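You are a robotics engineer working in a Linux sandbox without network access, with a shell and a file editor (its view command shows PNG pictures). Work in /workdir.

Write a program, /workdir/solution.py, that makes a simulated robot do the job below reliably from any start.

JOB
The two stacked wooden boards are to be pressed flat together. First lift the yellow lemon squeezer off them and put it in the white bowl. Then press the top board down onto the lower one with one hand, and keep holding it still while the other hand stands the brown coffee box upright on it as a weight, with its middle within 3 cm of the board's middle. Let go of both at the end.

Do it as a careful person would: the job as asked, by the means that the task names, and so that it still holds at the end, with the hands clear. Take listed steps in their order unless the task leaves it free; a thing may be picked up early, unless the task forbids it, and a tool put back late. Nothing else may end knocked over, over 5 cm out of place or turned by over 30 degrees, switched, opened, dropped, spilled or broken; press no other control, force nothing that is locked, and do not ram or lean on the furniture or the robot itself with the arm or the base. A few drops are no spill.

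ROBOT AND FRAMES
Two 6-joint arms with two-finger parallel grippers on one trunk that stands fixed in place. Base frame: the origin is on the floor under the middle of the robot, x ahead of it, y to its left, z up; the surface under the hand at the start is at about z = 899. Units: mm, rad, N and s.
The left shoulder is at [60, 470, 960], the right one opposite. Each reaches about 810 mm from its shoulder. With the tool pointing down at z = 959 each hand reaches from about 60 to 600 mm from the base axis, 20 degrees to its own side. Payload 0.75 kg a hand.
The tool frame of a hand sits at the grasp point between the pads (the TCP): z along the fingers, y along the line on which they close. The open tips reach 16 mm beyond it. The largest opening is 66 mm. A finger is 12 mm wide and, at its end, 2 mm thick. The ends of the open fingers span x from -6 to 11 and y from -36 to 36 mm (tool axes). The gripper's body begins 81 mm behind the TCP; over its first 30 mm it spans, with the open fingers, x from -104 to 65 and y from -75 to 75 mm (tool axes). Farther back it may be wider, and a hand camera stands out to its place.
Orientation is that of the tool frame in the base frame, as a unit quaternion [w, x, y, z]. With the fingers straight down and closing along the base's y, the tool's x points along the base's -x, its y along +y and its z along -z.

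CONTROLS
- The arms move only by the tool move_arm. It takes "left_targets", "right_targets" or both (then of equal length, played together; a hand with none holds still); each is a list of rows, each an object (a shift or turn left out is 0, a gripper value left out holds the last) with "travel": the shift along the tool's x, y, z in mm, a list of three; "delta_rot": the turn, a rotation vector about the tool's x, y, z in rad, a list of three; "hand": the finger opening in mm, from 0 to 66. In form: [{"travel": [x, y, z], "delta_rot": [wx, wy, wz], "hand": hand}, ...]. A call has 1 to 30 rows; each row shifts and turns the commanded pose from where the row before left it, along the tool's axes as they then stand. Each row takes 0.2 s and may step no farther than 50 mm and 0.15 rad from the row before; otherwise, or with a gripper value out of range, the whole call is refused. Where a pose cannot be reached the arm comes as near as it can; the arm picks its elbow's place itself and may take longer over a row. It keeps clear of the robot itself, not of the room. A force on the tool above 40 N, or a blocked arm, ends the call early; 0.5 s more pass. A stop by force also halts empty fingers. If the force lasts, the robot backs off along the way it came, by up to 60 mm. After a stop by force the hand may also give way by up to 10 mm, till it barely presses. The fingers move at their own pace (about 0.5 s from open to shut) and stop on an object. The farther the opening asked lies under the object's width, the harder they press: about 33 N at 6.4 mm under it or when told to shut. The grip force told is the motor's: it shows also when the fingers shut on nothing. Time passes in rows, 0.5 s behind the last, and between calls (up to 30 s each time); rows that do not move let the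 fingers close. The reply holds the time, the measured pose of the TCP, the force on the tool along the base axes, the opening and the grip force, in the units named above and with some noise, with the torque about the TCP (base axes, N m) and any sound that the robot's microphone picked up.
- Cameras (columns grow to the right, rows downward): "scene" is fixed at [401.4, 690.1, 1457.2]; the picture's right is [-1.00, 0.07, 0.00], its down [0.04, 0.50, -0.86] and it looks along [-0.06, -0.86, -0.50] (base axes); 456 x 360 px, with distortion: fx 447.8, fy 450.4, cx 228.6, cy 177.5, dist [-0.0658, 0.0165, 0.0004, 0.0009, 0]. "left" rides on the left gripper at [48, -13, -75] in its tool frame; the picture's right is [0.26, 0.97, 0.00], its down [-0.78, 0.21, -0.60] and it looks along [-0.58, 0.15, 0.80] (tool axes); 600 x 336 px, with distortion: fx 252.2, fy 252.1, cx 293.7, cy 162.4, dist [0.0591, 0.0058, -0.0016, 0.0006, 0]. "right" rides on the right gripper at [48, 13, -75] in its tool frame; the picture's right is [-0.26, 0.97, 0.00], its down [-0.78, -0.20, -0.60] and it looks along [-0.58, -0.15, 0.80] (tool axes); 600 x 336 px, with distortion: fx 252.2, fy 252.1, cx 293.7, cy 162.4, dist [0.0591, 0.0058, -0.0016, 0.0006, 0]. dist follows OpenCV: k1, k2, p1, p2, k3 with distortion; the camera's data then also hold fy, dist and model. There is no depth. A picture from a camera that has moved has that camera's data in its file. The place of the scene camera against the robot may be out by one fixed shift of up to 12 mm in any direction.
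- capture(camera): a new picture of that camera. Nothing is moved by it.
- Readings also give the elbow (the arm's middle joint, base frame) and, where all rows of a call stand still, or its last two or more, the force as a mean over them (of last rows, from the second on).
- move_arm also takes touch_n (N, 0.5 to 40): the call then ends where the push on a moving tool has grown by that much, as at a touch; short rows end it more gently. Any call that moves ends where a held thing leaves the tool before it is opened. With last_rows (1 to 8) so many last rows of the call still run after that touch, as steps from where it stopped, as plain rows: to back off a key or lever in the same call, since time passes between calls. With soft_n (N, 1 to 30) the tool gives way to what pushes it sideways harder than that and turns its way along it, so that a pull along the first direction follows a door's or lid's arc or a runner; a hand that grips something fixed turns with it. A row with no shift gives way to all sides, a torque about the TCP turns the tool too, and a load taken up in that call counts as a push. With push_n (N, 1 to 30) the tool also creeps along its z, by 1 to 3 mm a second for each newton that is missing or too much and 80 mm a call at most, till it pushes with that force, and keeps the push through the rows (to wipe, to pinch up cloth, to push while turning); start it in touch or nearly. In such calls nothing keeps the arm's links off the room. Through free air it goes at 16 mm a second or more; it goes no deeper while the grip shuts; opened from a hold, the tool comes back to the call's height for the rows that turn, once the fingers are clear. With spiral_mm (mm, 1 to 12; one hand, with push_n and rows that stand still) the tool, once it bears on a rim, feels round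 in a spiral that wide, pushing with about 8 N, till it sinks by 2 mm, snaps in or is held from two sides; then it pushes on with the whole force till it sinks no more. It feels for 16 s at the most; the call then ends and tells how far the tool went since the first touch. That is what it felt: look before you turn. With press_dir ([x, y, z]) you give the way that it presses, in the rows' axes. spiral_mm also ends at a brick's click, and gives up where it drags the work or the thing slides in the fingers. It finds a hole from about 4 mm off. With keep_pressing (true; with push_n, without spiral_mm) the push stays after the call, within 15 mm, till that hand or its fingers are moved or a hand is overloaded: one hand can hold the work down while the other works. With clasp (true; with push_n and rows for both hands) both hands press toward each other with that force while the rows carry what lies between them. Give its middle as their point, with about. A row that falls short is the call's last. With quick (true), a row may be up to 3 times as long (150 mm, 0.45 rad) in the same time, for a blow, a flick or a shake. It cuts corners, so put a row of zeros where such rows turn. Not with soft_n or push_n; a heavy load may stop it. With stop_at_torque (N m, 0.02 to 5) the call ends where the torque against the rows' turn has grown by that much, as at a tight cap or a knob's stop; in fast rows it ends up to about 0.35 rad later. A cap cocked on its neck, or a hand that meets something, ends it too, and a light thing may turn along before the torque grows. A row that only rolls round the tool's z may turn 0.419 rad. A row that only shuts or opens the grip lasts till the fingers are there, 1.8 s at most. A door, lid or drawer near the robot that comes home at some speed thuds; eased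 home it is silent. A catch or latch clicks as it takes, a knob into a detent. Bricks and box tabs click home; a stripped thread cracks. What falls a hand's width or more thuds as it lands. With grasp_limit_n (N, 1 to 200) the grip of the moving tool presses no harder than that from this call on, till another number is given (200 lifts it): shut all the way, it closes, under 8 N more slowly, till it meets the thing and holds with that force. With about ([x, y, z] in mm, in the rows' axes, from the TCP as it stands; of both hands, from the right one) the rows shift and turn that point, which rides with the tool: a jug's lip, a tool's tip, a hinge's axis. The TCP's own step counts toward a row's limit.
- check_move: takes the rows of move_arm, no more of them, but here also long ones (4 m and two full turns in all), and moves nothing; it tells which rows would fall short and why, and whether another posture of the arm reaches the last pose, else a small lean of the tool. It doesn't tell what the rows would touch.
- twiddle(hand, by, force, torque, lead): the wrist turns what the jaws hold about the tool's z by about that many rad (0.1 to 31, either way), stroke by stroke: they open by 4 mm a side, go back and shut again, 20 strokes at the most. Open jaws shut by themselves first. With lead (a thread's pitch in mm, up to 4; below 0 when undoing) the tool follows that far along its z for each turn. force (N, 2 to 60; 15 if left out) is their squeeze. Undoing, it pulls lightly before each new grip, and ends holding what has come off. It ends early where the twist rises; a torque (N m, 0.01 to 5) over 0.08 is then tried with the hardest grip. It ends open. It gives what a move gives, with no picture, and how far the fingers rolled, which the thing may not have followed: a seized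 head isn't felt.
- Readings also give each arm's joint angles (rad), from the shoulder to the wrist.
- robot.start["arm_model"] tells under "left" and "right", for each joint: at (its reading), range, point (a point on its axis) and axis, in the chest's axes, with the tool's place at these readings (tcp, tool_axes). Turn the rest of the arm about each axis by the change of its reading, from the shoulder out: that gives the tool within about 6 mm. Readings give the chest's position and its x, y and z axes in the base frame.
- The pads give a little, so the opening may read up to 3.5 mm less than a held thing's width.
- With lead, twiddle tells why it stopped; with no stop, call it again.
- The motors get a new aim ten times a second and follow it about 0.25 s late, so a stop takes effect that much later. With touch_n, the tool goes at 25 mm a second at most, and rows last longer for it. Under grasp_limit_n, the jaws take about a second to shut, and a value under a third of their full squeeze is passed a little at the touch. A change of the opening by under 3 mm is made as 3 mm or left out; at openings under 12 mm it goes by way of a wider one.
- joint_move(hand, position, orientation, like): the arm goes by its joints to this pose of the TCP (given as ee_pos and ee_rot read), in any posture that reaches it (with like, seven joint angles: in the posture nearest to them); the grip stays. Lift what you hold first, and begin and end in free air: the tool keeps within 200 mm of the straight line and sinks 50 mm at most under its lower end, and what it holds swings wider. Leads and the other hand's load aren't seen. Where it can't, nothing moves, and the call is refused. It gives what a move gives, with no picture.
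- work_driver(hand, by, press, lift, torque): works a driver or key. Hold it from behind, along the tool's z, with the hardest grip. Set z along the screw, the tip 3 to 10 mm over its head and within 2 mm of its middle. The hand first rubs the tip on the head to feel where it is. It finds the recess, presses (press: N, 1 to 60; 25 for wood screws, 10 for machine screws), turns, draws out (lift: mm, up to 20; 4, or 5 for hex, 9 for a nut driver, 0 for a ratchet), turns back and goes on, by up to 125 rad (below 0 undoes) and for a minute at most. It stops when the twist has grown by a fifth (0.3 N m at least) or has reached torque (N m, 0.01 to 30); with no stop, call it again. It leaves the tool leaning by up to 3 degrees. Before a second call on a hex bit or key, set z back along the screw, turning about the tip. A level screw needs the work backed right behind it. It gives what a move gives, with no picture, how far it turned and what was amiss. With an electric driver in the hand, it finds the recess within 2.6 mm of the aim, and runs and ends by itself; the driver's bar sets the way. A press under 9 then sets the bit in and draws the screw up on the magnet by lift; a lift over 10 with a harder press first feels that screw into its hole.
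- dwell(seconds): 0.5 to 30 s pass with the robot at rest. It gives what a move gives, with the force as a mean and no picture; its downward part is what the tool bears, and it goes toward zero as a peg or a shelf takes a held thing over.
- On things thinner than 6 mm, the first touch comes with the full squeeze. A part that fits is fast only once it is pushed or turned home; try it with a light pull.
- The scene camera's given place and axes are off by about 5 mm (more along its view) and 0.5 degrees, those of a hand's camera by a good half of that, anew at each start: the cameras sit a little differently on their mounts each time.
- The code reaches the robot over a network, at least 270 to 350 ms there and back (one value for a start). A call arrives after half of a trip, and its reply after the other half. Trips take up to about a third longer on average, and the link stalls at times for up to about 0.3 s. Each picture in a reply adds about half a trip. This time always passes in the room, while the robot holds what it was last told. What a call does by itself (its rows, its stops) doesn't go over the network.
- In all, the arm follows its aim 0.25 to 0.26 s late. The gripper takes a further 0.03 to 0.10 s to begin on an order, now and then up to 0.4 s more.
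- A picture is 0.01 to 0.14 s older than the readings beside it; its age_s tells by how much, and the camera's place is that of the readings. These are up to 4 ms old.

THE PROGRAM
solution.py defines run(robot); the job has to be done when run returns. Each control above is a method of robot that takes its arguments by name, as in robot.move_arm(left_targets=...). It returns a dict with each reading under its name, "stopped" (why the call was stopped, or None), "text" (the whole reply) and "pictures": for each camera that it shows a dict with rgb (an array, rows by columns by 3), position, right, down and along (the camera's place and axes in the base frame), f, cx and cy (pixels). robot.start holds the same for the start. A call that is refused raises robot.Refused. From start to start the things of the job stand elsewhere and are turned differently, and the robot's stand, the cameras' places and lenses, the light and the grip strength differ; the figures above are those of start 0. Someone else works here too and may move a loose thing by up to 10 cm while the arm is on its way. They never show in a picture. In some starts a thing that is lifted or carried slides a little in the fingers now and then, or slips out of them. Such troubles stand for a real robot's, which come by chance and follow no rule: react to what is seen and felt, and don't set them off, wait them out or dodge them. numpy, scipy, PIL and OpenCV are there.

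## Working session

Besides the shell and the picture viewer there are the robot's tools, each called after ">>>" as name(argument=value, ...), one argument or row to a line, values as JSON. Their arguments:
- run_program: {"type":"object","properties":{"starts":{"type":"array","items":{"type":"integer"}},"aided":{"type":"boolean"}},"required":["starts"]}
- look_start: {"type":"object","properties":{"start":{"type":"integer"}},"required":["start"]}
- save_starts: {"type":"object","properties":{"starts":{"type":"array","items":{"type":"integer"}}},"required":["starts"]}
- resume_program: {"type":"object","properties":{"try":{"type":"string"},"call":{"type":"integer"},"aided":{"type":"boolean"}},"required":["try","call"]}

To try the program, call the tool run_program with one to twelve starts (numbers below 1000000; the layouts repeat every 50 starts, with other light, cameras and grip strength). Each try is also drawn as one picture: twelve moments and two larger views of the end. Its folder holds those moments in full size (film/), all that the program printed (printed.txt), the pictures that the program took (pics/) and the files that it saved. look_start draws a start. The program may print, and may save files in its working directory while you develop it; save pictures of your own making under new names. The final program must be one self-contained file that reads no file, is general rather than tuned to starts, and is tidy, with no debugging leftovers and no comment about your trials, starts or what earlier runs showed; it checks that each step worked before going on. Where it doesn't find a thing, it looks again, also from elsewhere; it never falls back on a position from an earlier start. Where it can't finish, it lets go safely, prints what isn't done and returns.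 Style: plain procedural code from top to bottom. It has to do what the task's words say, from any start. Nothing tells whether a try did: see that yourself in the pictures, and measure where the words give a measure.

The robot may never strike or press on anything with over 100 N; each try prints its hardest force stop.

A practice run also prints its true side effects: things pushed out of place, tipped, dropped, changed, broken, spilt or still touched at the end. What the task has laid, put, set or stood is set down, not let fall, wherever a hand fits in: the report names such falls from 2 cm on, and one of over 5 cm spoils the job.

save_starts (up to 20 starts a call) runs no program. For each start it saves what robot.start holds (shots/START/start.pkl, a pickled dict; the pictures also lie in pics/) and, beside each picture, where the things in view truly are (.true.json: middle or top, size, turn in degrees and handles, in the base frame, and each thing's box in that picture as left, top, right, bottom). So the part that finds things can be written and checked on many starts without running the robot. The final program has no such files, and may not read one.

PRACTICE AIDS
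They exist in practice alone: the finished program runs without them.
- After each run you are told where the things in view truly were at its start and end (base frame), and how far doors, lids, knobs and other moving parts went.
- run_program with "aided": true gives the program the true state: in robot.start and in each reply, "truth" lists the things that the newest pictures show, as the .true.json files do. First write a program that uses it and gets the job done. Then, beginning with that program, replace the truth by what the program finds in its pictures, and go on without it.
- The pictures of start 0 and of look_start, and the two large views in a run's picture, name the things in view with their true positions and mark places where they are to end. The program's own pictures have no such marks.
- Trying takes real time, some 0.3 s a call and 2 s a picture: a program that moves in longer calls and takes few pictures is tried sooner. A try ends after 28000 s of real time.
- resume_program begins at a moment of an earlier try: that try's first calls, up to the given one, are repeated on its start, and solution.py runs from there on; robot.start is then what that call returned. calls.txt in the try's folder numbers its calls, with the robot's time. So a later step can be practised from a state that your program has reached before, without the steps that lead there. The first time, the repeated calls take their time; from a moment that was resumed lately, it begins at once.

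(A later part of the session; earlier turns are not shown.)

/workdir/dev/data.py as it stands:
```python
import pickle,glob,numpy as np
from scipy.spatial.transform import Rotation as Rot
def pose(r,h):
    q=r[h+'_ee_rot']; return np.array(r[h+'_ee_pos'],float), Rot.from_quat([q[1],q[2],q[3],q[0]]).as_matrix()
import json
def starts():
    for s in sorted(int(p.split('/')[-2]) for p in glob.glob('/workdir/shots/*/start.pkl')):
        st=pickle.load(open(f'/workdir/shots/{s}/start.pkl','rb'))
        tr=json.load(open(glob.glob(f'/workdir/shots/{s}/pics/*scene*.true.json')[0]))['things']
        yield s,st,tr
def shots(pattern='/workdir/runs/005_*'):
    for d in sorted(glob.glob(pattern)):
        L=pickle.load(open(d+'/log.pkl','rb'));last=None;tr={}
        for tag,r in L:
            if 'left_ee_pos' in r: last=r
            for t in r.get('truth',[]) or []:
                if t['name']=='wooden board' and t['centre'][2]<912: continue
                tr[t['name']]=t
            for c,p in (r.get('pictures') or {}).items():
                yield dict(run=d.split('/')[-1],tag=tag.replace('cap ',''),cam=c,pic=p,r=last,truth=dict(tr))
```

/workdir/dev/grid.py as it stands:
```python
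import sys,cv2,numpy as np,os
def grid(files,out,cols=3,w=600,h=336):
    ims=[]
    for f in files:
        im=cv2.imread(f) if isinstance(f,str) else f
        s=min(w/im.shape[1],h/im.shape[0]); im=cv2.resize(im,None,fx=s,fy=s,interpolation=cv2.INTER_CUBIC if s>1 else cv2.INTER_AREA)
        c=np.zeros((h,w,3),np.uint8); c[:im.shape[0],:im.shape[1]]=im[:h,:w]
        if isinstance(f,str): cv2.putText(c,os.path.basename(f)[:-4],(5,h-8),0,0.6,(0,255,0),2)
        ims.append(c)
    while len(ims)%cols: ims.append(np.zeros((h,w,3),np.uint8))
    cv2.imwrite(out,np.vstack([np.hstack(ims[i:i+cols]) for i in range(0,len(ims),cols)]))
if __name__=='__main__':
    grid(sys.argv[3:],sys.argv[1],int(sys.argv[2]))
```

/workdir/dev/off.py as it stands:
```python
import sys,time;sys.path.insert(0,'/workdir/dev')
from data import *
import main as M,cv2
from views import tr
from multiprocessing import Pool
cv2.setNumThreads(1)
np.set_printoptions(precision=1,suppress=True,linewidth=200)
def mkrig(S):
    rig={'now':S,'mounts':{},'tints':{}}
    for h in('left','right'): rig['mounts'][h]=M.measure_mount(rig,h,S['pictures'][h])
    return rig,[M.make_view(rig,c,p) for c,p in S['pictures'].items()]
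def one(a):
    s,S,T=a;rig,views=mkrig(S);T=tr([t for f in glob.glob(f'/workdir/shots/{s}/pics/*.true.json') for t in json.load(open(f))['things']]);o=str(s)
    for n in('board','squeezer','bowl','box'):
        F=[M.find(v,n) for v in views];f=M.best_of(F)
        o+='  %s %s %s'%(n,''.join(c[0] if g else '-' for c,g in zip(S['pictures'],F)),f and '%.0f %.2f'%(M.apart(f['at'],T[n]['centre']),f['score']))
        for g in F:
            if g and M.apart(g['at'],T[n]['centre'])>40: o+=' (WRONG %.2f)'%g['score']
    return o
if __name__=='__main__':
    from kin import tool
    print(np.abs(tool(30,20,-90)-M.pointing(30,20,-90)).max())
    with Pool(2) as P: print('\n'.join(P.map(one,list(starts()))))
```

```bash
cd /workdir && cut -c1-190 runs/013_start101/trace.txt | sed -n 10,200p; cat runs/013_start101/printed.txt
```

```text
0     find box at [411 232 906] yaw 89 lean [-0.1 -0. ] seen 1.00 score 0.65 err [-2 14  6]
0     find box None
0     find box at [421 224 898] yaw 88 lean [0.8 1.4] seen 0.73 score 0.75 err [ 8  6 -2]
1   mv l t5  [252, 328, 1149] F[8, -7, 7] w66.0   
2   mv r t7 seek:418<put_squeezer_in_bowl:494 [381, -221, 1128] F[13, 12, 11] w66.0   
3 cap right seek:419<put_squeezer_in_bowl:494 squeezer[440, 0, 942] t0 box[413, 218, 970] t0
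3     find bowl at [ 472 -189  904] yaw 9 lean [ 0.9 -0.4] seen 1.00 score 0.97 err [-4 -5  4]
4   mv r t10 seek:418<put_squeezer_in_bowl:499 [355, -60, 1118] F[-11, -16, -10] w66.0   
5 cap right seek:419<put_squeezer_in_bowl:499 squeezer[440, 0, 942] t0 box[413, 218, 970] t0
5     find squeezer at [439  -2 921] yaw -1 lean [ 0.4 -0.7] seen 1.00 score 0.97 err [-1 -2 -3]
6   mv r t11 take_squeezer:453<put_squeezer_in_bowl:502 [356, -58, 1119] F[-13, -18, -13] w54.0   
7   mv r t15 close_in:435<take_squeezer:455 [413, -32, 999] F[3, 5, 6] w54.0   
8 cap right close_in:436<take_squeezer:455 squeezer[386, 24, 942] t0 box[413, 218, 970] t0
8     follow squeezer at [387  23 920] yaw -0 lean [0.3 0.1] seen 0.48 score 0.54 shift [-52.2  25.2  -0.6] err [ 1 -1 -4]
9   mv r t17 close_in:435<take_squeezer:455 [363, -9, 978] F[14, 19, 3] w54.0   
10   mv r t18 close_in:435<take_squeezer:455 [360, -9, 997] F[12, 18, 3] w54.0   
11 cap right close_in:436<take_squeezer:455 squeezer[386, 24, 942] t0 box[413, 218, 970] t0
11     follow squeezer at [385  23 921] yaw -0 lean [ 0.3 -0.7] seen 0.89 score 0.92 shift [-1.7  0.   0.3] err [-1 -1 -3]
12   mv r t20 close_in:435<take_squeezer:455 [378, 14, 984] F[-11, -18, -3] w54.0   
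13   mv r t22 close_in:435<take_squeezer:455 [380, 16, 966] F[-10, -16, -2] w54.0   
14 cap right close_in:436<take_squeezer:455 squeezer[386, 24, 942] t0 box[413, 218, 970] t0
14     follow squeezer at [386  23 921] yaw 0 lean [ 0.5 -0.4] seen 0.81 score 0.88 shift [ 0.5  0.1 -0.1] err [ 0 -1 -3]
15   mv r t23 close_in:442<take_squeezer:455 [385, 24, 946] F[-12, -18, -1] w54.0   
16   mv r t25 take_squeezer:456<put_squeezer_in_bowl:502 [386, 24, 946] F[-5, -8, 1] w37.4   
17   mv r t28 rise:387<lower_into_bowl:467 [387, 25, 1020] F[-15, -22, -9] w37.4   
18   mv r t31 lower_into_bowl:473<put_squeezer_in_bowl:504 [456, -144, 1001] F[16, 14, 3] w37.2   
19   mv r t32 lower_into_bowl:473<put_squeezer_in_bowl:504 [455, -148, 1016] F[16, 15, 3] w37.2   
20   mv r t33 lower_into_bowl:473<put_squeezer_in_bowl:504 [455, -148, 1016] F[12, 11, 1] w66.0   
STOP staged drop at 45
21   mv r t34 put_squeezer_in_bowl:508 [455, -148, 1016] F[12, 11, 1] w54.0   
22   mv r t36 rise:387<put_squeezer_in_bowl:509 [455, -149, 1036] F[1, 1, -8] w54.0   
23   mv r t37 put_squeezer_in_bowl:510 [455, -149, 1038] F[1, 0, -8] w66.0   
24   mv r t39 seek:418<put_squeezer_in_bowl:494 [386, -227, 1137] F[0, 1, -7] w66.0   
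25 cap right seek:419<put_squeezer_in_bowl:494 squeezer[476, -184, 925] t0 box[413, 218, 970] t0
25     find bowl at [ 472 -190  903] yaw 2 lean [ 1.2 -0.7] seen 1.00 score 0.92 err [-4 -6  3]
26   mv r t41 seek:418<put_squeezer_in_bowl:499 [370, -199, 1136] F[1, 1, 6] w66.0   
27 cap right seek:419<put_squeezer_in_bowl:499 squeezer[476, -184, 925] t0 box[413, 218, 970] t0
27     find squeezer at [ 478 -184  910] yaw 10 lean [-0.3  0.8] seen 0.96 score 0.95 err [2 0 3]
28   mv r t42 take_squeezer:453<put_squeezer_in_bowl:502 [369, -198, 1135] F[1, -1, 6] w54.0   
29   mv r t46 close_in:435<take_squeezer:455 [441, -206, 986] F[0, 2, 6] w54.0   
30 cap right close_in:436<take_squeezer:455 squeezer[476, -184, 925] t0 box[413, 218, 970] t0
30     follow squeezer at [ 477 -185  906] yaw 11 lean [0.  0.9] seen 0.69 score 0.80 shift [-1.7 -1.1 -3.9] err [ 1 -1 -1]
31   mv r t48 close_in:435<take_squeezer:455 [470, -192, 945] F[-12, -6, 0] w54.0   
32 cap right close_in:436<take_squeezer:455 squeezer[476, -184, 925] t0 box[413, 218, 970] t0
32     follow squeezer at [ 476 -185  905] yaw 12 lean [0.4 0.7] seen 0.54 score 0.71 shift [-0.7 -0.3 -0.9] err [ 0 -1 -2]
33   mv r t50 close_in:442<take_squeezer:455 [479, -186, 936] F[-2, -2, 5] w54.0   
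34   mv r t51 close_in:442<take_squeezer:455 [477, -184, 931] F[-3, -3, 2] w54.0   
35   mv r t52 take_squeezer:456<put_squeezer_in_bowl:502 [476, -184, 929] F[-3, -3, 2] w37.7   
36   mv r t55 rise:387<lower_into_bowl:467 [477, -182, 998] F[2, 0, -8] w37.7   
37   mv r t57 rise:387<lower_into_bowl:467 [476, -184, 1020] F[1, 1, -9] w37.7   
38   mv r t58 lower_into_bowl:473<put_squeezer_in_bowl:504 [473, -190, 1021] F[16, 11, 3] w37.7   
39 cap right lower_into_bowl:476<put_squeezer_in_bowl:504 squeezer[472, -191, 1016] t1 box[413, 218, 970] t0
39     follow bowl at [ 472 -186  900] yaw 2 lean [ 0.2 -0.5] seen 0.16 score 0.36 shift [ 0.9  4.1 -3.4] err [-4 -2  0]
40   mv r t61 lower_into_bowl:478<put_squeezer_in_bowl:504 [474, -188, 968] F[2, 0, 6] w37.7   
41   mv r t62 lower_into_bowl:478<put_squeezer_in_bowl:504 [472, -185, 945] F[-10, -6, -1] w37.7   
42   mv r t66 set_down:378<lower_into_bowl:479 [474, -184, 931] F[2, 0, 8] w37.7 push  
43   mv r t69 set_down:378<lower_into_bowl:479 [474, -184, 930] F[3, 2, 8] w37.7 push  
44   mv r t71 put_squeezer_in_bowl:508 [474, -184, 930] F[0, 0, -1] w53.8   
45   mv r t74 rise:387<put_squeezer_in_bowl:509 [474, -183, 1014] F[0, 1, -8] w53.8   
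46   mv r t75 rise:387<put_squeezer_in_bowl:509 [474, -183, 1040] F[2, 1, -8] w53.8   
47   mv r t76 put_squeezer_in_bowl:510 [474, -183, 1042] F[5, 4, -4] w65.8   
48   mv r t78 seek:418<put_squeezer_in_bowl:494 [386, -229, 1137] F[2, 0, -7] w65.8   
49 cap right seek:419<put_squeezer_in_bowl:494 squeezer[475, -184, 925] t0 box[413, 218, 970] t0
49     find bowl at [ 472 -190  904] yaw 7 lean [ 1.  -0.3] seen 1.00 score 0.93 err [-4 -6  4]
Not done: press the top board down
Not done: stand the coffee box on the middle of the board
```

>>> save_starts(
  starts=[100,101,102,103,104,105,106,107,108,109,110,111,112,113,114,115,116,117,118,119],
)

```text
shots/100: start.pkl, pics/000_scene.true.json, pics/000_right.true.json, pics/000_left.true.json
shots/101: start.pkl, pics/000_scene.true.json, pics/000_right.true.json, pics/000_left.true.json
shots/102: start.pkl, pics/000_scene.true.json, pics/000_right.true.json, pics/000_left.true.json
shots/103: start.pkl, pics/000_scene.true.json, pics/000_right.true.json, pics/000_left.true.json
shots/104: start.pkl, pics/000_scene.true.json, pics/000_right.true.json, pics/000_left.true.json
shots/105: start.pkl, pics/000_scene.true.json, pics/000_right.true.json, pics/000_left.true.json
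shots/106: start.pkl, pics/000_scene.true.json, pics/000_right.true.json, pics/000_left.true.json
shots/107: start.pkl, pics/000_scene.true.json, pics/000_right.true.json, pics/000_left.true.json
shots/108: start.pkl, pics/000_scene.true.json, pics/000_right.true.json, pics/000_left.true.json
shots/109: start.pkl, pics/000_scene.true.json, pics/000_right.true.json, pics/000_left.true.json
shots/110: start.pkl, pics/000_scene.true.json, pics/000_right.true.json, pics/000_left.true.json
shots/111: start.pkl, pics/000_scene.true.json, pics/000_right.true.json, pics/000_left.true.json
shots/112: start.pkl, pics/000_scene.true.json, pics/000_right.true.json, pics/000_left.true.json
shots/113: start.pkl, pics/000_scene.true.json, pics/000_right.true.json, pics/000_left.true.json
shots/114: start.pkl, pics/000_scene.true.json, pics/000_right.true.json, pics/000_left.true.json
shots/115: start.pkl, pics/000_scene.true.json, pics/000_right.true.json, pics/000_left.true.json
shots/116: start.pkl, pics/000_scene.true.json, pics/000_right.true.json, pics/000_left.true.json
shots/117: start.pkl, pics/000_scene.true.json, pics/000_right.true.json, pics/000_left.true.json
shots/118: start.pkl, pics/000_scene.true.json, pics/000_right.true.json, pics/000_left.true.json
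shots/119: start.pkl, pics/000_scene.true.json, pics/000_right.true.json, pics/000_left.true.json
```

```bash
cd /workdir && cut -c1-170 runs/013_start106/trace.txt | sed -n 28,200p | sed 's/ box\[.*//; s/<put_squeezer_in_bowl//' | awk 'NR<=60 || NR>0 && /cap|STOP|let_go|set_down/' | head -110; cat runs/013_start106/printed.txt
```

```text
12   mv r t20 take_squeezer:456:502 [442, 1, 949] F[1, 2, 4] w36.8   
13   mv r t23 rise:387<lower_into_bowl:467 [442, 0, 1019] F[-19, -24, -11] w36.8   
14   mv r t25 lower_into_bowl:473:504 [445, -69, 999] F[17, 19, 4] w36.8   
15   mv r t26 lower_into_bowl:473:504 [445, -74, 1017] F[16, 18, 4] w36.8   
16   mv r t27 lower_into_bowl:473:504 [445, -74, 1017] F[16, 18, 5] w65.9   
STOP staged drop at 115
17   mv r t28 put_squeezer_in_bowl:508 [446, -75, 1017] F[14, 17, 4] w53.8   
18   mv r t30 rise:387:509 [445, -76, 1037] F[0, -1, -7] w53.8   
19   mv r t31 put_squeezer_in_bowl:510 [445, -76, 1039] F[0, -2, -8] w65.9   
20   mv r t34 seek:418:494 [366, -229, 1144] F[11, 10, 9] w65.9   
21 cap right seek:419:494 squeezer[443, -74, 942] t0
21     find bowl at [ 449 -187  904] yaw -13 lean [ 0. -0.] seen 0.86 score 0.90 err [-8 -1  4]
22   mv r t36 seek:418:499 [364, -137, 1127] F[-12, -14, -12] w65.9   
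23 cap right seek:419:499 squeezer[443, -74, 942] t0
23     find squeezer at [437 -75 920] yaw -20 lean [ 0.2 -0.7] seen 0.95 score 0.95 err [-6 -1 -4]
24   mv r t38 take_squeezer:453:502 [364, -136, 1127] F[-12, -13, -12] w53.8   
25   mv r t40 close_in:435<take_squeezer:455 [407, -105, 1001] F[1, 2, 6] w53.8   
26 cap right close_in:436<take_squeezer:455 squeezer[443, -74, 942] t0
26     follow squeezer at [441 -74 921] yaw -20 lean [-0.4 -0.7] seen 0.72 score 0.83 shift [3.6 0.9 1.1] err [-2  0 -3]
27   mv r t43 close_in:435<take_squeezer:455 [432, -83, 960] F[-13, -12, -2] w53.8   
28   mv r t44 close_in:435<take_squeezer:455 [436, -80, 965] F[-12, -13, -3] w53.8   
29 cap right close_in:436<take_squeezer:455 squeezer[443, -74, 942] t0
29     follow squeezer at [442 -75 922] yaw -20 lean [-0.2 -0.3] seen 0.63 score 0.77 shift [ 1.8 -0.8  0.6] err [-1 -1 -2]
30   mv r t46 close_in:442<take_squeezer:455 [443, -74, 951] F[-13, -14, -2] w53.8   
31   mv r t47 close_in:442<take_squeezer:455 [444, -74, 950] F[-2, 0, 6] w53.8   
32   mv r t48 close_in:442<take_squeezer:455 [444, -74, 950] F[2, 2, 7] w53.8   
33   mv r t49 close_in:442<take_squeezer:455 [443, -74, 948] F[4, 6, 6] w53.4   
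34   mv r t51 take_squeezer:456:502 [443, -76, 946] F[-4, -2, 3] w37.8   
35   mv r t54 rise:387<lower_into_bowl:467 [443, -77, 998] F[-5, -5, -8] w37.8   
36   mv r t55 rise:387<lower_into_bowl:467 [444, -76, 1014] F[0, 1, -8] w37.8   
37   mv r t58 lower_into_bowl:473:504 [450, -184, 1020] F[14, 11, 4] w37.8   
38 cap right lower_into_bowl:476:504 squeezer[449, -183, 1017] t3
38     follow bowl at [ 457 -193  895] yaw -13 lean [-0.1 -1. ] seen 0.15 score 0.33 shift [ 7.8 -5.5 -8.8] err [ 0 -5 -5]
39   mv r t60 lower_into_bowl:478:504 [457, -194, 963] F[2, 2, 6] w37.8   
40   mv r t62 lower_into_bowl:478:504 [457, -194, 940] F[-5, -3, -1] w37.8   
41   mv r t66 set_down:378<lower_into_bowl:479 [458, -192, 930] F[2, 2, 10] w37.8 push  
42   mv r t69 set_down:378<lower_into_bowl:479 [458, -191, 929] F[-2, 0, 9] w37.8 push  
43   mv r t70 put_squeezer_in_bowl:508 [459, -191, 930] F[3, 2, 10] w52.5   
44   mv r t74 rise:387:509 [459, -193, 1013] F[0, 0, -9] w52.8   
45   mv r t75 rise:387:509 [458, -192, 1041] F[3, 0, -5] w52.8   
46   mv r t81 put_squeezer_in_bowl:510 [458, -191, 1045] F[6, 3, -2] w60.2   
47   mv r t83 seek:418:494 [363, -229, 1141] F[1, 0, -9] w60.2   
48 cap right seek:419:494 squeezer[359, -229, 1136] t8
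48     find bowl None
49 cap scene seek:423:494 squeezer[359, -229, 1136] t8
49     find bowl at [ 458 -212  900] yaw 4 lean [ 0.1 -0. ] seen 1.00 score 0.74 err [  0 -18   0]
50   mv r t85 seek:418:494 [371, -248, 1146] F[13, 10, 10] w60.2   
51 cap right seek:419:494 squeezer[368, -248, 1141] t8
51     find bowl None
52 cap scene seek:423:494 squeezer[368, -248, 1141] t8
52     find bowl at [ 459 -212  900] yaw 2 lean [ 0.1 -0. ] seen 0.98 score 0.78 err [  1 -18   0]
53   mv r t88 seek:418:494 [365, -132, 1141] F[-12, -14, -13] w60.2   
54 cap right seek:419:494 squeezer[362, -131, 1136] t5
54     find bowl None
55 cap scene seek:423:494 squeezer[362, -131, 1136] t4
55     find bowl at [ 458 -211  900] yaw 17 lean [ 0. -0.] seen 0.98 score 0.72 err [  0 -17   0]
56   mv r t91 seek:418:494 [376, -243, 1133] F[13, 9, 8] w60.2   
57 cap right seek:419:494 squeezer[373, -244, 1128] t9
57     find bowl None
58 cap scene seek:423:494 squeezer[373, -244, 1128] t9
60 cap right seek:419:494 squeezer[351, -337, 1136] t8
61 cap scene seek:423:494 squeezer[351, -337, 1136] t8
63 cap right seek:419:494 squeezer[364, -257, 1141] t7
64 cap scene seek:423:494 squeezer[364, -257, 1141] t7
66 cap right seek:419:494 squeezer[468, -221, 1129] t5
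67 cap scene seek:423:494 squeezer[468, -221, 1129] t5
69 cap right seek:419:494 squeezer[374, -248, 1128] t9
70 cap scene seek:423:494 squeezer[374, -248, 1128] t9
72 cap right seek:419:494 squeezer[248, -242, 1136] t7
73 cap scene seek:423:494 squeezer[248, -243, 1136] t7
75 cap right seek:419:494 squeezer[364, -255, 1139] t7
76 cap scene seek:423:494 squeezer[364, -255, 1139] t7
78 cap right seek:419:494 squeezer[356, -32, 1104] t7
79 cap scene seek:423:494 squeezer[356, -31, 1104] t7
81 cap right seek:419:494 squeezer[372, -241, 1128] t7
82 cap scene seek:423:494 squeezer[372, -241, 1128] t7
84 cap right seek:419:494 squeezer[353, -408, 1137] t7
85 cap scene seek:423:494 squeezer[353, -408, 1136] t7
87 cap right seek:419:494 squeezer[364, -252, 1139] t6
88 cap scene seek:423:494 squeezer[364, -252, 1139] t6
Not done: put the lemon squeezer in the bowl
Not done: press the top board down
Not done: stand the coffee box on the middle of the board
```

>>> save_starts(
  starts=[150,151,152,153,154,155,156,157,158,159,160,161,162,163,164,165,166,167,168,169],
)

```text
shots/150: start.pkl, pics/000_scene.true.json, pics/000_right.true.json, pics/000_left.true.json
shots/151: start.pkl, pics/000_scene.true.json, pics/000_right.true.json, pics/000_left.true.json
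shots/152: start.pkl, pics/000_scene.true.json, pics/000_right.true.json, pics/000_left.true.json
shots/153: start.pkl, pics/000_scene.true.json, pics/000_right.true.json, pics/000_left.true.json
shots/154: start.pkl, pics/000_scene.true.json, pics/000_right.true.json, pics/000_left.true.json
shots/155: start.pkl, pics/000_scene.true.json, pics/000_right.true.json, pics/000_left.true.json
shots/156: start.pkl, pics/000_scene.true.json, pics/000_right.true.json, pics/000_left.true.json
shots/157: start.pkl, pics/000_scene.true.json, pics/000_right.true.json, pics/000_left.true.json
shots/158: start.pkl, pics/000_scene.true.json, pics/000_right.true.json, pics/000_left.true.json
shots/159: start.pkl, pics/000_scene.true.json, pics/000_right.true.json, pics/000_left.true.json
shots/160: start.pkl, pics/000_scene.true.json, pics/000_right.true.json, pics/000_left.true.json
shots/161: start.pkl, pics/000_scene.true.json, pics/000_right.true.json, pics/000_left.true.json
shots/162: start.pkl, pics/000_scene.true.json, pics/000_right.true.json, pics/000_left.true.json
shots/163: start.pkl, pics/000_scene.true.json, pics/000_right.true.json, pics/000_left.true.json
shots/164: start.pkl, pics/000_scene.true.json, pics/000_right.true.json, pics/000_left.true.json
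shots/165: start.pkl, pics/000_scene.true.json, pics/000_right.true.json, pics/000_left.true.json
shots/166: start.pkl, pics/000_scene.true.json, pics/000_right.true.json, pics/000_left.true.json
shots/167: start.pkl, pics/000_scene.true.json, pics/000_right.true.json, pics/000_left.true.json
shots/168: start.pkl, pics/000_scene.true.json, pics/000_right.true.json, pics/000_left.true.json
shots/169: start.pkl, pics/000_scene.true.json, pics/000_right.true.json, pics/000_left.true.json
```

>>> save_starts(
  starts=[200,201,202,203,204,205,206,207,208,209,210,211,212,213,214,215,216,217,218,219],
)

```text
shots/200: start.pkl, pics/000_scene.true.json, pics/000_right.true.json, pics/000_left.true.json
shots/201: start.pkl, pics/000_scene.true.json, pics/000_right.true.json, pics/000_left.true.json
shots/202: start.pkl, pics/000_scene.true.json, pics/000_right.true.json, pics/000_left.true.json
shots/203: start.pkl, pics/000_scene.true.json, pics/000_right.true.json, pics/000_left.true.json
shots/204: start.pkl, pics/000_scene.true.json, pics/000_right.true.json, pics/000_left.true.json
shots/205: start.pkl, pics/000_scene.true.json, pics/000_right.true.json, pics/000_left.true.json
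shots/206: start.pkl, pics/000_scene.true.json, pics/000_right.true.json, pics/000_left.true.json
shots/207: start.pkl, pics/000_scene.true.json, pics/000_right.true.json, pics/000_left.true.json
shots/208: start.pkl, pics/000_scene.true.json, pics/000_right.true.json, pics/000_left.true.json
shots/209: start.pkl, pics/000_scene.true.json, pics/000_right.true.json, pics/000_left.true.json
shots/210: start.pkl, pics/000_scene.true.json, pics/000_right.true.json, pics/000_left.true.json
shots/211: start.pkl, pics/000_scene.true.json, pics/000_right.true.json, pics/000_left.true.json
shots/212: start.pkl, pics/000_scene.true.json, pics/000_right.true.json, pics/000_left.true.json
shots/213: start.pkl, pics/000_scene.true.json, pics/000_right.true.json, pics/000_left.true.json
shots/214: start.pkl, pics/000_scene.true.json, pics/000_right.true.json, pics/000_left.true.json
shots/215: start.pkl, pics/000_scene.true.json, pics/000_right.true.json, pics/000_left.true.json
shots/216: start.pkl, pics/000_scene.true.json, pics/000_right.true.json, pics/000_left.true.json
shots/217: start.pkl, pics/000_scene.true.json, pics/000_right.true.json, pics/000_left.true.json
shots/218: start.pkl, pics/000_scene.true.json, pics/000_right.true.json, pics/000_left.true.json
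shots/219: start.pkl, pics/000_scene.true.json, pics/000_right.true.json, pics/000_left.true.json
```

>>> save_starts(
  starts=[250,251,252,253,254,255,256,257,258,259,260,261,262,263,264,265,266,267,268,269],
)

```text
shots/250: start.pkl, pics/000_scene.true.json, pics/000_right.true.json, pics/000_left.true.json
shots/251: start.pkl, pics/000_scene.true.json, pics/000_right.true.json, pics/000_left.true.json
shots/252: start.pkl, pics/000_scene.true.json, pics/000_right.true.json, pics/000_left.true.json
shots/253: start.pkl, pics/000_scene.true.json, pics/000_right.true.json, pics/000_left.true.json
shots/254: start.pkl, pics/000_scene.true.json, pics/000_right.true.json, pics/000_left.true.json
shots/255: start.pkl, pics/000_scene.true.json, pics/000_right.true.json, pics/000_left.true.json
shots/256: start.pkl, pics/000_scene.true.json, pics/000_right.true.json, pics/000_left.true.json
shots/257: start.pkl, pics/000_scene.true.json, pics/000_right.true.json, pics/000_left.true.json
shots/258: start.pkl, pics/000_scene.true.json, pics/000_right.true.json, pics/000_left.true.json
shots/259: start.pkl, pics/000_scene.true.json, pics/000_right.true.json, pics/000_left.true.json
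shots/260: start.pkl, pics/000_scene.true.json, pics/000_right.true.json, pics/000_left.true.json
shots/261: start.pkl, pics/000_scene.true.json, pics/000_right.true.json, pics/000_left.true.json
shots/262: start.pkl, pics/000_scene.true.json, pics/000_right.true.json, pics/000_left.true.json
shots/263: start.pkl, pics/000_scene.true.json, pics/000_right.true.json, pics/000_left.true.json
shots/264: start.pkl, pics/000_scene.true.json, pics/000_right.true.json, pics/000_left.true.json
shots/265: start.pkl, pics/000_scene.true.json, pics/000_right.true.json, pics/000_left.true.json
shots/266: start.pkl, pics/000_scene.true.json, pics/000_right.true.json, pics/000_left.true.json
shots/267: start.pkl, pics/000_scene.true.json, pics/000_right.true.json, pics/000_left.true.json
shots/268: start.pkl, pics/000_scene.true.json, pics/000_right.true.json, pics/000_left.true.json
shots/269: start.pkl, pics/000_scene.true.json, pics/000_right.true.json, pics/000_left.true.json
```

```bash
cd /workdir && export OMP_NUM_THREADS=1 OPENBLAS_NUM_THREADS=1 && python3 dev/viewfit.py dev/t.png squeezer 013_start106:29 013_start106:38 013_start106:48 && grep -h "put_squeezer_in_bowl:5[01][0-9] \|take_squeezer:456" runs/01[01]*/trace.txt runs/013*/trace.txt | grep " mv " | grep -v "rise\|seek\|lower_into\|take_squeezer:453" | awk '{print $5,$6,$7,$8,$9,$10,$11,$12}' | head -90
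```

```text
take_squeezer:456<put_squeezer_in_bowl:501 [439, 53, 948] F[-4, -6, 1] w38.0
put_squeezer_in_bowl:507 [397, -132, 1044] F[-1, -1, -9] w66.0
take_squeezer:456<put_squeezer_in_bowl:501 [439, 55, 949] F[5, 7, 6] w37.4
put_squeezer_in_bowl:507 [438, 52, 1053] F[-16, -22, -10] w65.9
take_squeezer:456<put_squeezer_in_bowl:501 [442, 57, 949] F[-10, -14, 1] w36.6
put_squeezer_in_bowl:507 [408, -142, 1042] F[2, 2, -6] w65.9
take_squeezer:456<put_squeezer_in_bowl:501 [494, 49, 949] F[-18, -21, 0] w37.3
put_squeezer_in_bowl:507 [430, -134, 1041] F[6, 6, -4] w66.0
take_squeezer:456<put_squeezer_in_bowl:501 [417, -64, 950] F[3, 4, 2] w37.2
put_squeezer_in_bowl:507 [453, -237, 1042] F[-1, -1, -9] w65.9
take_squeezer:456<put_squeezer_in_bowl:501 [490, 51, 944] F[-17, -20, 0] w37.0
put_squeezer_in_bowl:507 [508, -136, 1042] F[4, 3, -4] w65.8
take_squeezer:456<put_squeezer_in_bowl:501 [495, -4, 940] F[-12, -14, 0] w37.6
put_squeezer_in_bowl:507 [507, -207, 1041] F[4, 3, 4] w65.5
take_squeezer:456<put_squeezer_in_bowl:501 [442, -52, 952] F[1, 2, 3] w36.0
put_squeezer_in_bowl:507 [472, -245, 1042] F[3, 3, -6] w66.0
take_squeezer:456<put_squeezer_in_bowl:501 [441, -50, 952] F[-2, -4, 0] w36.6
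put_squeezer_in_bowl:507 [366, -220, 1042] F[-2, -1, -9] w66.0
take_squeezer:456<put_squeezer_in_bowl:502 [478, 65, 947] F[6, 6, -1] w0.0
take_squeezer:459<put_squeezer_in_bowl:502 [477, 64, 954] F[-5, -6, 1] w54.3
put_squeezer_in_bowl:510 [472, 56, 971] F[1, 3, -7] w66.0
put_squeezer_in_bowl:510 [470, 58, 1031] F[4, 5, 2] w66.0
put_squeezer_in_bowl:510 [470, 60, 1037] F[6, 8, 5] w66.0
put_squeezer_in_bowl:510 [467, 57, 1029] F[-11, -15, -9] w66.0
put_squeezer_in_bowl:510 [469, 59, 1037] F[3, 3, 2] w66.0
put_squeezer_in_bowl:510 [471, 59, 1037] F[3, 4, 1] w66.0
take_squeezer:456<put_squeezer_in_bowl:502 [386, 24, 946] F[-5, -8, 1] w37.4
put_squeezer_in_bowl:508 [455, -148, 1016] F[12, 11, 1] w54.0
put_squeezer_in_bowl:510 [455, -149, 1038] F[1, 0, -8] w66.0
take_squeezer:456<put_squeezer_in_bowl:502 [476, -184, 929] F[-3, -3, 2] w37.7
put_squeezer_in_bowl:508 [474, -184, 930] F[0, 0, -1] w53.8
put_squeezer_in_bowl:510 [474, -183, 1042] F[5, 4, -4] w65.8
take_squeezer:456<put_squeezer_in_bowl:502 [437, 54, 950] F[-5, -5, 1] w37.4
put_squeezer_in_bowl:508 [415, -75, 1018] F[14, 17, 6] w54.0
put_squeezer_in_bowl:510 [415, -76, 1038] F[0, 1, -7] w66.1
take_squeezer:456<put_squeezer_in_bowl:502 [486, 37, 952] F[-10, -13, -1] w37.2
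put_squeezer_in_bowl:508 [457, -65, 1014] F[-2, -2, -7] w53.9
put_squeezer_in_bowl:510 [457, -65, 1051] F[8, 10, 6] w66.0
take_squeezer:456<put_squeezer_in_bowl:502 [442, 1, 949] F[1, 2, 4] w36.8
put_squeezer_in_bowl:508 [446, -75, 1017] F[14, 17, 4] w53.8
put_squeezer_in_bowl:510 [445, -76, 1039] F[0, -2, -8] w65.9
take_squeezer:456<put_squeezer_in_bowl:502 [443, -76, 946] F[-4, -2, 3] w37.8
put_squeezer_in_bowl:508 [459, -191, 930] F[3, 2, 10] w52.5
put_squeezer_in_bowl:510 [458, -191, 1045] F[6, 3, -2] w60.2
take_squeezer:456<put_squeezer_in_bowl:502 [384, -75, 951] F[-8, -11, 0] w36.8
put_squeezer_in_bowl:508 [425, -183, 1021] F[8, 6, 1] w53.8
put_squeezer_in_bowl:510 [425, -184, 1034] F[6, 6, -2] w65.8
take_squeezer:456<put_squeezer_in_bowl:502 [440, 4, 948] F[-19, -23, 0] w37.2
put_squeezer_in_bowl:508 [433, -48, 1015] F[15, 18, 4] w54.0
put_squeezer_in_bowl:510 [432, -49, 1042] F[-6, -7, -10] w66.1
take_squeezer:456<put_squeezer_in_bowl:502 [431, -46, 947] F[-13, -16, -1] w37.2
put_squeezer_in_bowl:508 [414, -165, 1023] F[0, -2, -1] w54.3
put_squeezer_in_bowl:510 [414, -165, 1036] F[4, 4, 4] w66.1
take_squeezer:456<put_squeezer_in_bowl:502 [419, -176, 931] F[4, 3, 2] w37.2
put_squeezer_in_bowl:508 [418, -177, 1002] F[-4, -2, -2] w53.6
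put_squeezer_in_bowl:510 [419, -177, 1032] F[-1, 0, -4] w65.7
take_squeezer:456<put_squeezer_in_bowl:502 [418, -175, 932] F[-7, -5, 3] w36.9
put_squeezer_in_bowl:508 [281, -53, 1107] F[1, 5, 5] w54.0
put_squeezer_in_bowl:510 [281, -53, 1107] F[3, 6, 6] w65.7
take_squeezer:456<put_squeezer_in_bowl:502 [318, 178, 926] F[-10, -28, 0] w35.0
put_squeezer_in_bowl:508 [282, -54, 1110] F[1, 2, 2] w54.0
put_squeezer_in_bowl:510 [282, -55, 1111] F[2, 1, 1] w65.7
```

View /workdir/dev/t.png

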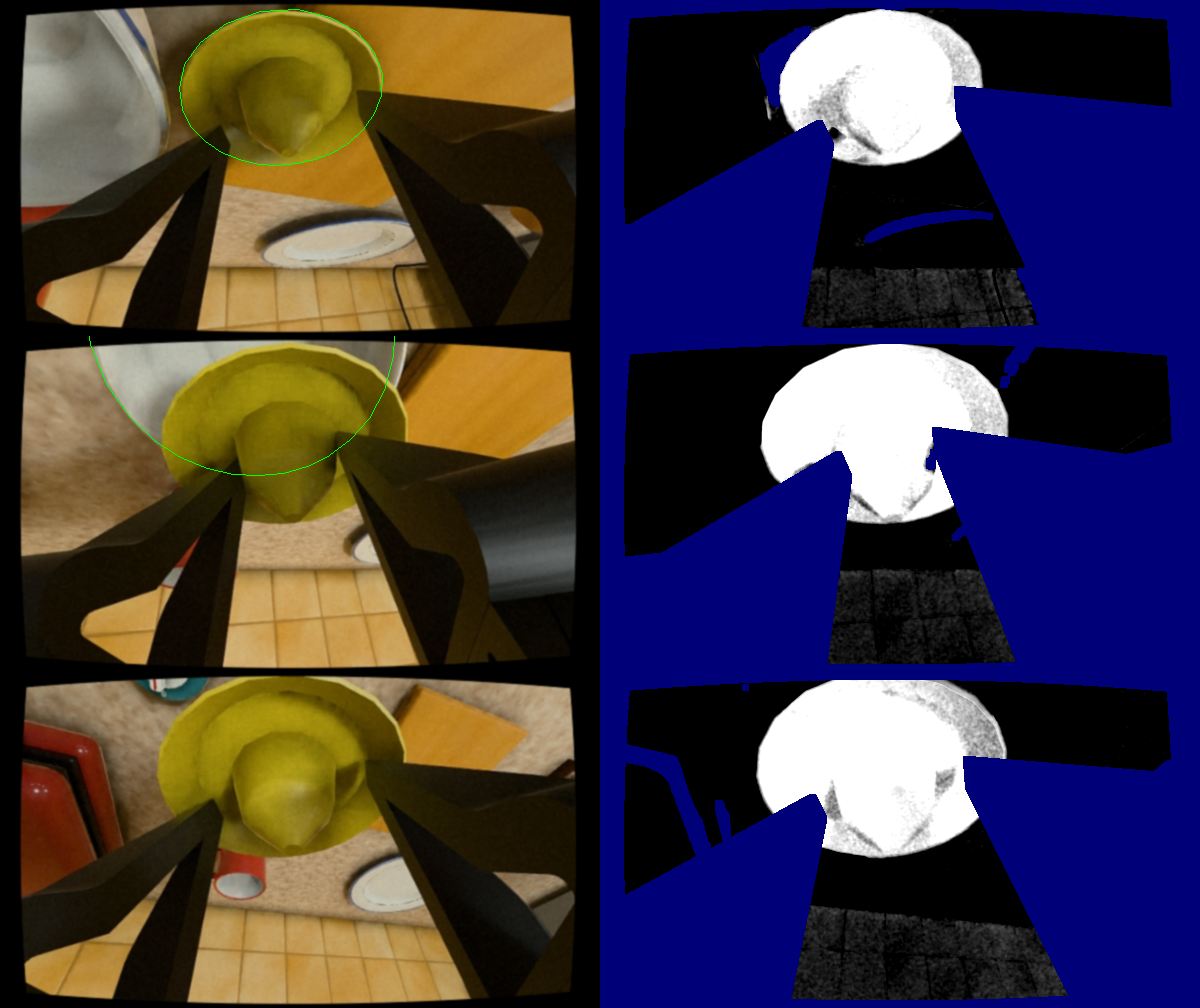

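```bash
cd /workdir && export OMP_NUM_THREADS=1 OPENBLAS_NUM_THREADS=1 && time python3 dev/off.py
```

```text
2.220446049250313e-16
0  board srl 23 0.93  squeezer s-- 4 0.98  bowl sr- 8 0.95  box s-l 13 0.76
1  board srl 11 0.96  squeezer s-l 16 0.95  bowl sr- 12 0.94  box s-l 11 0.88
2  board sr- 10 0.80  squeezer s-- 2 0.94  bowl sr- 14 0.89  box --l 7 0.73
3  board s-- 11 0.85  squeezer s-- 8 0.90  bowl sr- 19 0.96  box s-l 14 0.90
4  board srl 6 0.78  squeezer s-- 6 0.97  bowl sr- 17 0.87  box s-l 2 0.94
5  board srl 5 0.87  squeezer s-- 11 0.99  bowl sr- 12 0.94  box --l 10 0.90
6  board s-l 4 0.89  squeezer s-- 14 0.99  bowl sr- 13 0.96  box s-l 9 0.90
7  board srl 12 0.74  squeezer s-- 9 0.92  bowl sr- 16 0.90  box s-l 6 0.94
8  board s-l 2 0.80  squeezer s-l 8 0.98  bowl -r- 14 0.94  box s-l 22 0.93
9  board s-- 10 0.93  squeezer s-- 7 0.91  bowl sr- 21 0.95  box s-l 13 0.86
10  board srl 6 0.90  squeezer s-l 9 0.98  bowl sr- 12 0.93  box s-l 10 0.90
11  board srl 10 0.91  squeezer s-- 20 0.92  bowl sr- 14 0.95  box s-l 3 0.92
12  board s-- 5 0.88  squeezer s-- 15 0.96  bowl sr- 15 0.96  box s-l 8 0.93
13  board s-l 5 0.91  squeezer s-- 9 0.91  bowl sr- 16 0.96  box --l 9 0.96
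14  board srl 13 0.88  squeezer s-- 10 0.94  bowl sr- 17 0.96  box s-l 18 0.88
15  board srl 16 0.84  squeezer s-- 11 0.85  bowl sr- 12 0.93  box s-l 10 0.90
16  board srl 13 0.94  squeezer s-- 13 0.93  bowl sr- 15 0.93  box s-l 9 0.89
17  board sr- 11 0.68  squeezer sr- 24 0.73  bowl sr- 5 0.91  box s-l 6 0.91
18  board srl 15 0.80  squeezer s-- 19 0.89  bowl sr- 13 0.89  box s-l 19 0.87
19  board s-l 15 0.94  squeezer s-- 13 0.97  bowl sr- 24 0.91  box s-l 5 0.90
50  board srl 8 0.88  squeezer s-- 9 0.94  bowl sr- 8 0.90  box s-l 9 0.80
51  board srl 2 0.85  squeezer s-- 3 0.94  bowl sr- 14 0.95  box --l 13 0.72
52  board srl 3 0.93  squeezer s-- 16 0.93  bowl -r- 16 0.82  box --l 11 0.68
53  board srl 9 0.71  squeezer s-- 14 0.91  bowl sr- 19 0.93  box s-l 7 0.78
54  board s-l 7 0.81  squeezer s-- 6 0.90  bowl sr- 16 0.97  box s-l 2 0.94
55  board srl 9 0.86  squeezer s-- 22 0.88  bowl sr- 13 0.96  box s-l 4 0.93
56  board srl 5 0.81  squeezer sr- 7 0.93  bowl sr- 9 0.92  box --l 8 0.66
57  board sr- 12 0.86  squeezer s-- 23 0.94  bowl sr- 18 0.93  box s-l 5 0.88
58  board srl 4 0.82  squeezer srl 25 0.92  bowl sr- 13 0.94  box s-l 20 0.95
59  board srl 10 0.93  squeezer srl 14 0.95  bowl sr- 21 0.93  box s-l 14 0.83
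60  board srl 5 0.80  squeezer s-l 8 0.98  bowl -r- 14 0.96  box s-l 6 0.86
61  board srl 10 0.86  squeezer s-- 2 0.93  bowl sr- 14 0.96  box s-l 9 0.94
62  board s-l 11 0.81  squeezer s-- 2 0.93  bowl sr- 16 0.96  box s-l 4 0.95
63  board srl 23 0.86  squeezer s-- 19 0.96  bowl sr- 15 0.96  box s-l 5 0.96
64  board srl 3 0.88  squeezer s-- 8 0.95  bowl sr- 17 0.97  box s-l 11 0.91
65  board s-l 13 0.80  squeezer sr- 20 0.84  bowl sr- 20 0.93  box s-l 9 0.96
66  board sr- 7 0.88  squeezer s-- 1 0.93  bowl sr- 16 0.93  box s-l 3 0.93
67  board srl 18 0.92  squeezer sr- 22 0.91  bowl sr- 7 0.92  box s-l 10 0.77
68  board srl 18 0.78  squeezer s-- 6 0.94  bowl sr- 13 0.91  box s-l 16 0.95
69  board srl 6 0.91  squeezer sr- 12 0.96  bowl sr- 22 0.86  box s-l 16 0.86
100  board srl 10 0.78  squeezer s-l 16 0.87  bowl sr- 9 0.84  box --l 8 0.79
101  board srl 15 0.91  squeezer s-- 22 0.95  bowl sr- 13 0.95  box s-l 11 0.75
102  board srl 11 0.95  squeezer s-- 18 0.98  bowl sr- 13 0.86  box s-l 8 0.88
103  board s-- 1 0.80  squeezer s-- 10 0.96  bowl sr- 20 0.97  box --l 8 0.93
104  board srl 8 0.76  squeezer s-l 7 0.93  bowl sr- 16 0.95  box s-l 9 0.91
105  board srl 19 0.84  squeezer s-- 14 0.93  bowl sr- 13 0.96  box s-l 11 0.90
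106  board srl 14 0.79  squeezer s-- 5 0.88  bowl sr- 12 0.95  box s-l 24 0.78
107  board s-l 6 0.82  squeezer s-- 15 0.67  bowl sr- 18 0.94  box s-l 11 0.92
108  board s-l 13 0.74  squeezer s-l 2 0.91  bowl sr- 14 0.94  box s-l 21 0.91
109  board srl 5 0.87  squeezer srl 10 0.92  bowl sr- 22 0.80  box s-l 16 0.81
110  board sr- 9 0.79  squeezer s-- 2 0.93  bowl s-- 12 0.72  box s-l 9 0.88
111  board srl 8 0.92  squeezer s-- 8 0.97  bowl sr- 16 0.92  box s-l 6 0.88
112  board s-- 5 0.80  squeezer s-- 10 0.95  bowl sr- 16 0.96  box s-l 4 0.95
113  board sr- 0 0.84  squeezer sr- 1 0.89  bowl sr- 18 0.88  box s-l 5 0.95
114  board srl 7 0.91  squeezer s-l 10 0.93  bowl sr- 17 0.88  box s-l 11 0.94
115  board srl 13 0.85  squeezer s-- 10 0.97  bowl sr- 20 0.93  box s-l 10 0.96
116  board srl 10 0.93  squeezer s-- 4 0.91  bowl sr- 16 0.93  box s-l 13 0.93
117  board srl 6 0.94  squeezer s-l 11 0.93  bowl sr- 9 0.94  box --l 9 0.73
118  board srl 11 0.85  squeezer s-- 11 0.95  bowl sr- 13 0.91  box s-l 17 0.96
119  board srl 9 0.79  squeezer s-- 13 0.96  bowl sr- 20 0.95  box s-l 5 0.89
150  board sr- 13 0.92  squeezer s-- 6 0.97  bowl sr- 11 0.80  box s-l 3 0.96
151  board sr- 10 0.95  squeezer s-- 1 0.97  bowl sr- 12 0.95  box --l 7 0.78
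152  board srl 5 0.86  squeezer s-- 9 0.94  bowl sr- 10 0.93  box s-l 5 0.86
153  board srl 10 0.73  squeezer s-- 17 0.90  bowl sr- 18 0.90  box s-l 10 0.86
154  board srl 6 0.87  squeezer s-l 15 0.93  bowl sr- 16 0.92  box s-l 9 0.89
155  board srl 8 0.92  squeezer s-- 16 0.94  bowl sr- 13 0.89  box s-l 10 0.94
156  board srl 12 0.88  squeezer s-- 6 0.96  bowl sr- 12 0.82  box s-l 3 0.79
157  board srl 3 0.79  squeezer s-- 9 0.95  bowl -r- 17 0.94  box s-l 2 0.88
158  board s-l 7 0.71  squeezer s-l 8 0.87  bowl -r- 14 0.95  box s-l 21 0.93
159  board sr- 12 0.86  squeezer sr- 16 0.89  bowl -r- 26 0.92  box s-l 18 0.95
160  board sr- 15 0.84  squeezer s-- 17 0.94  bowl sr- 14 0.95  box --l 10 0.89
161  board srl 12 0.76  squeezer s-- 7 0.90  bowl sr- 14 0.97  box s-l 3 0.92
162  board srl 12 0.88  squeezer s-l 6 0.95  bowl sr- 16 0.96  box s-l 3 0.92
163  board srl 11 0.80  squeezer s-- 15 0.89  bowl sr- 15 0.96  box s-l 11 0.94
164  board srl 21 0.83  squeezer s-l 19 0.96  bowl sr- 18 0.97  box s-l 15 0.94
165  board srl 12 0.82  squeezer s-- 10 0.96  bowl sr- 12 0.93  box s-l 9 0.95
166  board srl 4 0.76  squeezer s-- 6 0.92  bowl sr- 21 0.83  box s-l 8 0.88
167  board sr- 15 0.91  squeezer s-- 7 0.98  bowl sr- 9 0.93  box s-l 5 0.92
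168  board s-l 1 0.76  squeezer s-- 6 0.96  bowl sr- 13 0.89  box --l 18 0.93
169  board srl 11 0.93  squeezer sr- 11 0.96  bowl sr- 22 0.91  box s-l 4 0.91
200  board -rl 22 0.77  squeezer s-l 2 0.89  bowl sr- 8 0.93  box s-l 14 0.91
201  board srl 2 0.93  squeezer s-- 4 0.90  bowl sr- 13 0.91  box s-l 10 0.88
202  board srl 11 0.74  squeezer s-- 22 0.90  bowl sr- 15 0.92  box --l 10 0.73
203  board srl 19 0.74  squeezer s-- 16 0.94  bowl sr- 19 0.91  box s-l 9 0.84
204  board srl 19 0.83  squeezer s-l 6 0.92  bowl sr- 16 0.89  box s-l 8 0.90
205  board srl 19 0.89  squeezer s-- 7 0.96  bowl sr- 12 0.90  box s-l 7 0.94
206  board sr- 8 0.92  squeezer s-- 11 0.94  bowl sr- 11 0.96  box s-l 5 0.91
207  board srl 7 0.79  squeezer sr- 11 0.92  bowl sr- 23 0.84  box s-l 4 0.91
208  board s-- 5 0.82  squeezer s-- 10 0.93  bowl sr- 14 0.94  box s-l 19 0.96
209  board srl 7 0.93  squeezer srl 16 0.92  bowl sr- 24 0.94  box s-l 7 0.91
210  board srl 7 0.78  squeezer s-- 24 0.90  bowl sr- 14 0.97  box s-l 2 0.84
211  board sr- 12 0.77  squeezer s-- 10 0.88  bowl sr- 14 0.97  box s-l 4 0.96
212  board s-- 10 0.78  squeezer s-- 9 0.90  bowl sr- 15 0.92  box s-l 3 0.95
213  board srl 1 0.87  squeezer s-- 6 0.95  bowl sr- 15 0.96  box s-l 6 0.97
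214  board s-l 11 0.83  squeezer s-l 10 0.94  bowl srl 16 0.89 (WRONG 0.59)  box s-l 15 0.91
215  board s-l 11 0.77  squeezer s-- 11 0.85  bowl sr- 20 0.94  box s-l 9 0.95
216  board srl 17 0.92  squeezer sr- 13 0.94  bowl sr- 17 0.93  box s-l 15 0.93
217  board srl 7 0.91  squeezer sr- 8 0.93  bowl sr- 6 0.91  box s-l 9 0.83
218  board srl 4 0.76  squeezer sr- 5 0.90  bowl sr- 16 0.84  box s-l 15 0.96
219  board srl 16 0.90  squeezer s-- 21 0.93  bowl sr- 19 0.95  box --l 4 0.89
250  board -rl 25 0.78  squeezer s-- 26 0.85  bowl sr- 10 0.86  box --l 8 0.81
251  board srl 2 0.71  squeezer sr- 20 0.82  bowl sr- 12 0.93  box s-l 32 0.88
252  board srl 14 0.97  squeezer s-- 11 0.97  bowl sr- 14 0.82  box s-l 15 0.81
253  board s-l 10 0.77  squeezer s-- 3 0.91  bowl sr- 20 0.95  box s-l 13 0.91
254  board srl 5 0.77  squeezer s-- 17 0.94  bowl sr- 16 0.97  box s-l 1 0.93
255  board s-l 3 0.79  squeezer s-l 6 0.95  bowl sr- 15 0.93  box --l 16 0.70
256  board srl 15 0.93  squeezer s-- 12 0.95  bowl sr- 11 0.95  box s-l 15 0.94
257  board s-l 6 0.75  squeezer s-- 15 0.85  bowl sr- 18 0.92  box s-l 5 0.95
258  board srl 8 0.76  squeezer sr- 15 0.94  bowl sr- 14 0.95  box s-l 17 0.95
259  board sr- 16 0.87  squeezer sr- 2 0.92  bowl sr- 24 0.94  box s-l 19 0.85
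260  board srl 14 0.84  squeezer s-- 12 0.94  bowl sr- 16 0.97  box --l 10 0.83
261  board srl 7 0.90  squeezer s-- 19 0.97  bowl sr- 14 0.77  box s-l 7 0.92
262  board s-l 10 0.89  squeezer s-l 14 0.96  bowl sr- 15 0.95  box s-l 7 0.89
263  board srl 7 0.87  squeezer s-- 7 0.84  bowl sr- 15 0.95  box --l 7 0.96
264  board srl 1 0.81  squeezer s-- 9 0.93  bowl sr- 17 0.97  box s-l 11 0.90
265  board s-l 22 0.75  squeezer s-- 20 0.91  bowl sr- 20 0.94  box s-l 9 0.95
266  board srl 5 0.94  squeezer s-- 7 0.95  bowl sr- 18 0.95  box s-l 8 0.87
267  board sr- 12 0.83  squeezer sr- 6 0.94  bowl sr- 6 0.93  box s-l 6 0.92
268  board srl 1 0.80  squeezer s-- 5 0.80  bowl sr- 12 0.91  box --l 15 0.91
269  board s-l 9 0.88  squeezer s-- 10 0.94  bowl sr- 20 0.95  box --l 4 0.90
real	2m40.837s
user	4m44.282s
sys	0m0.874s
```

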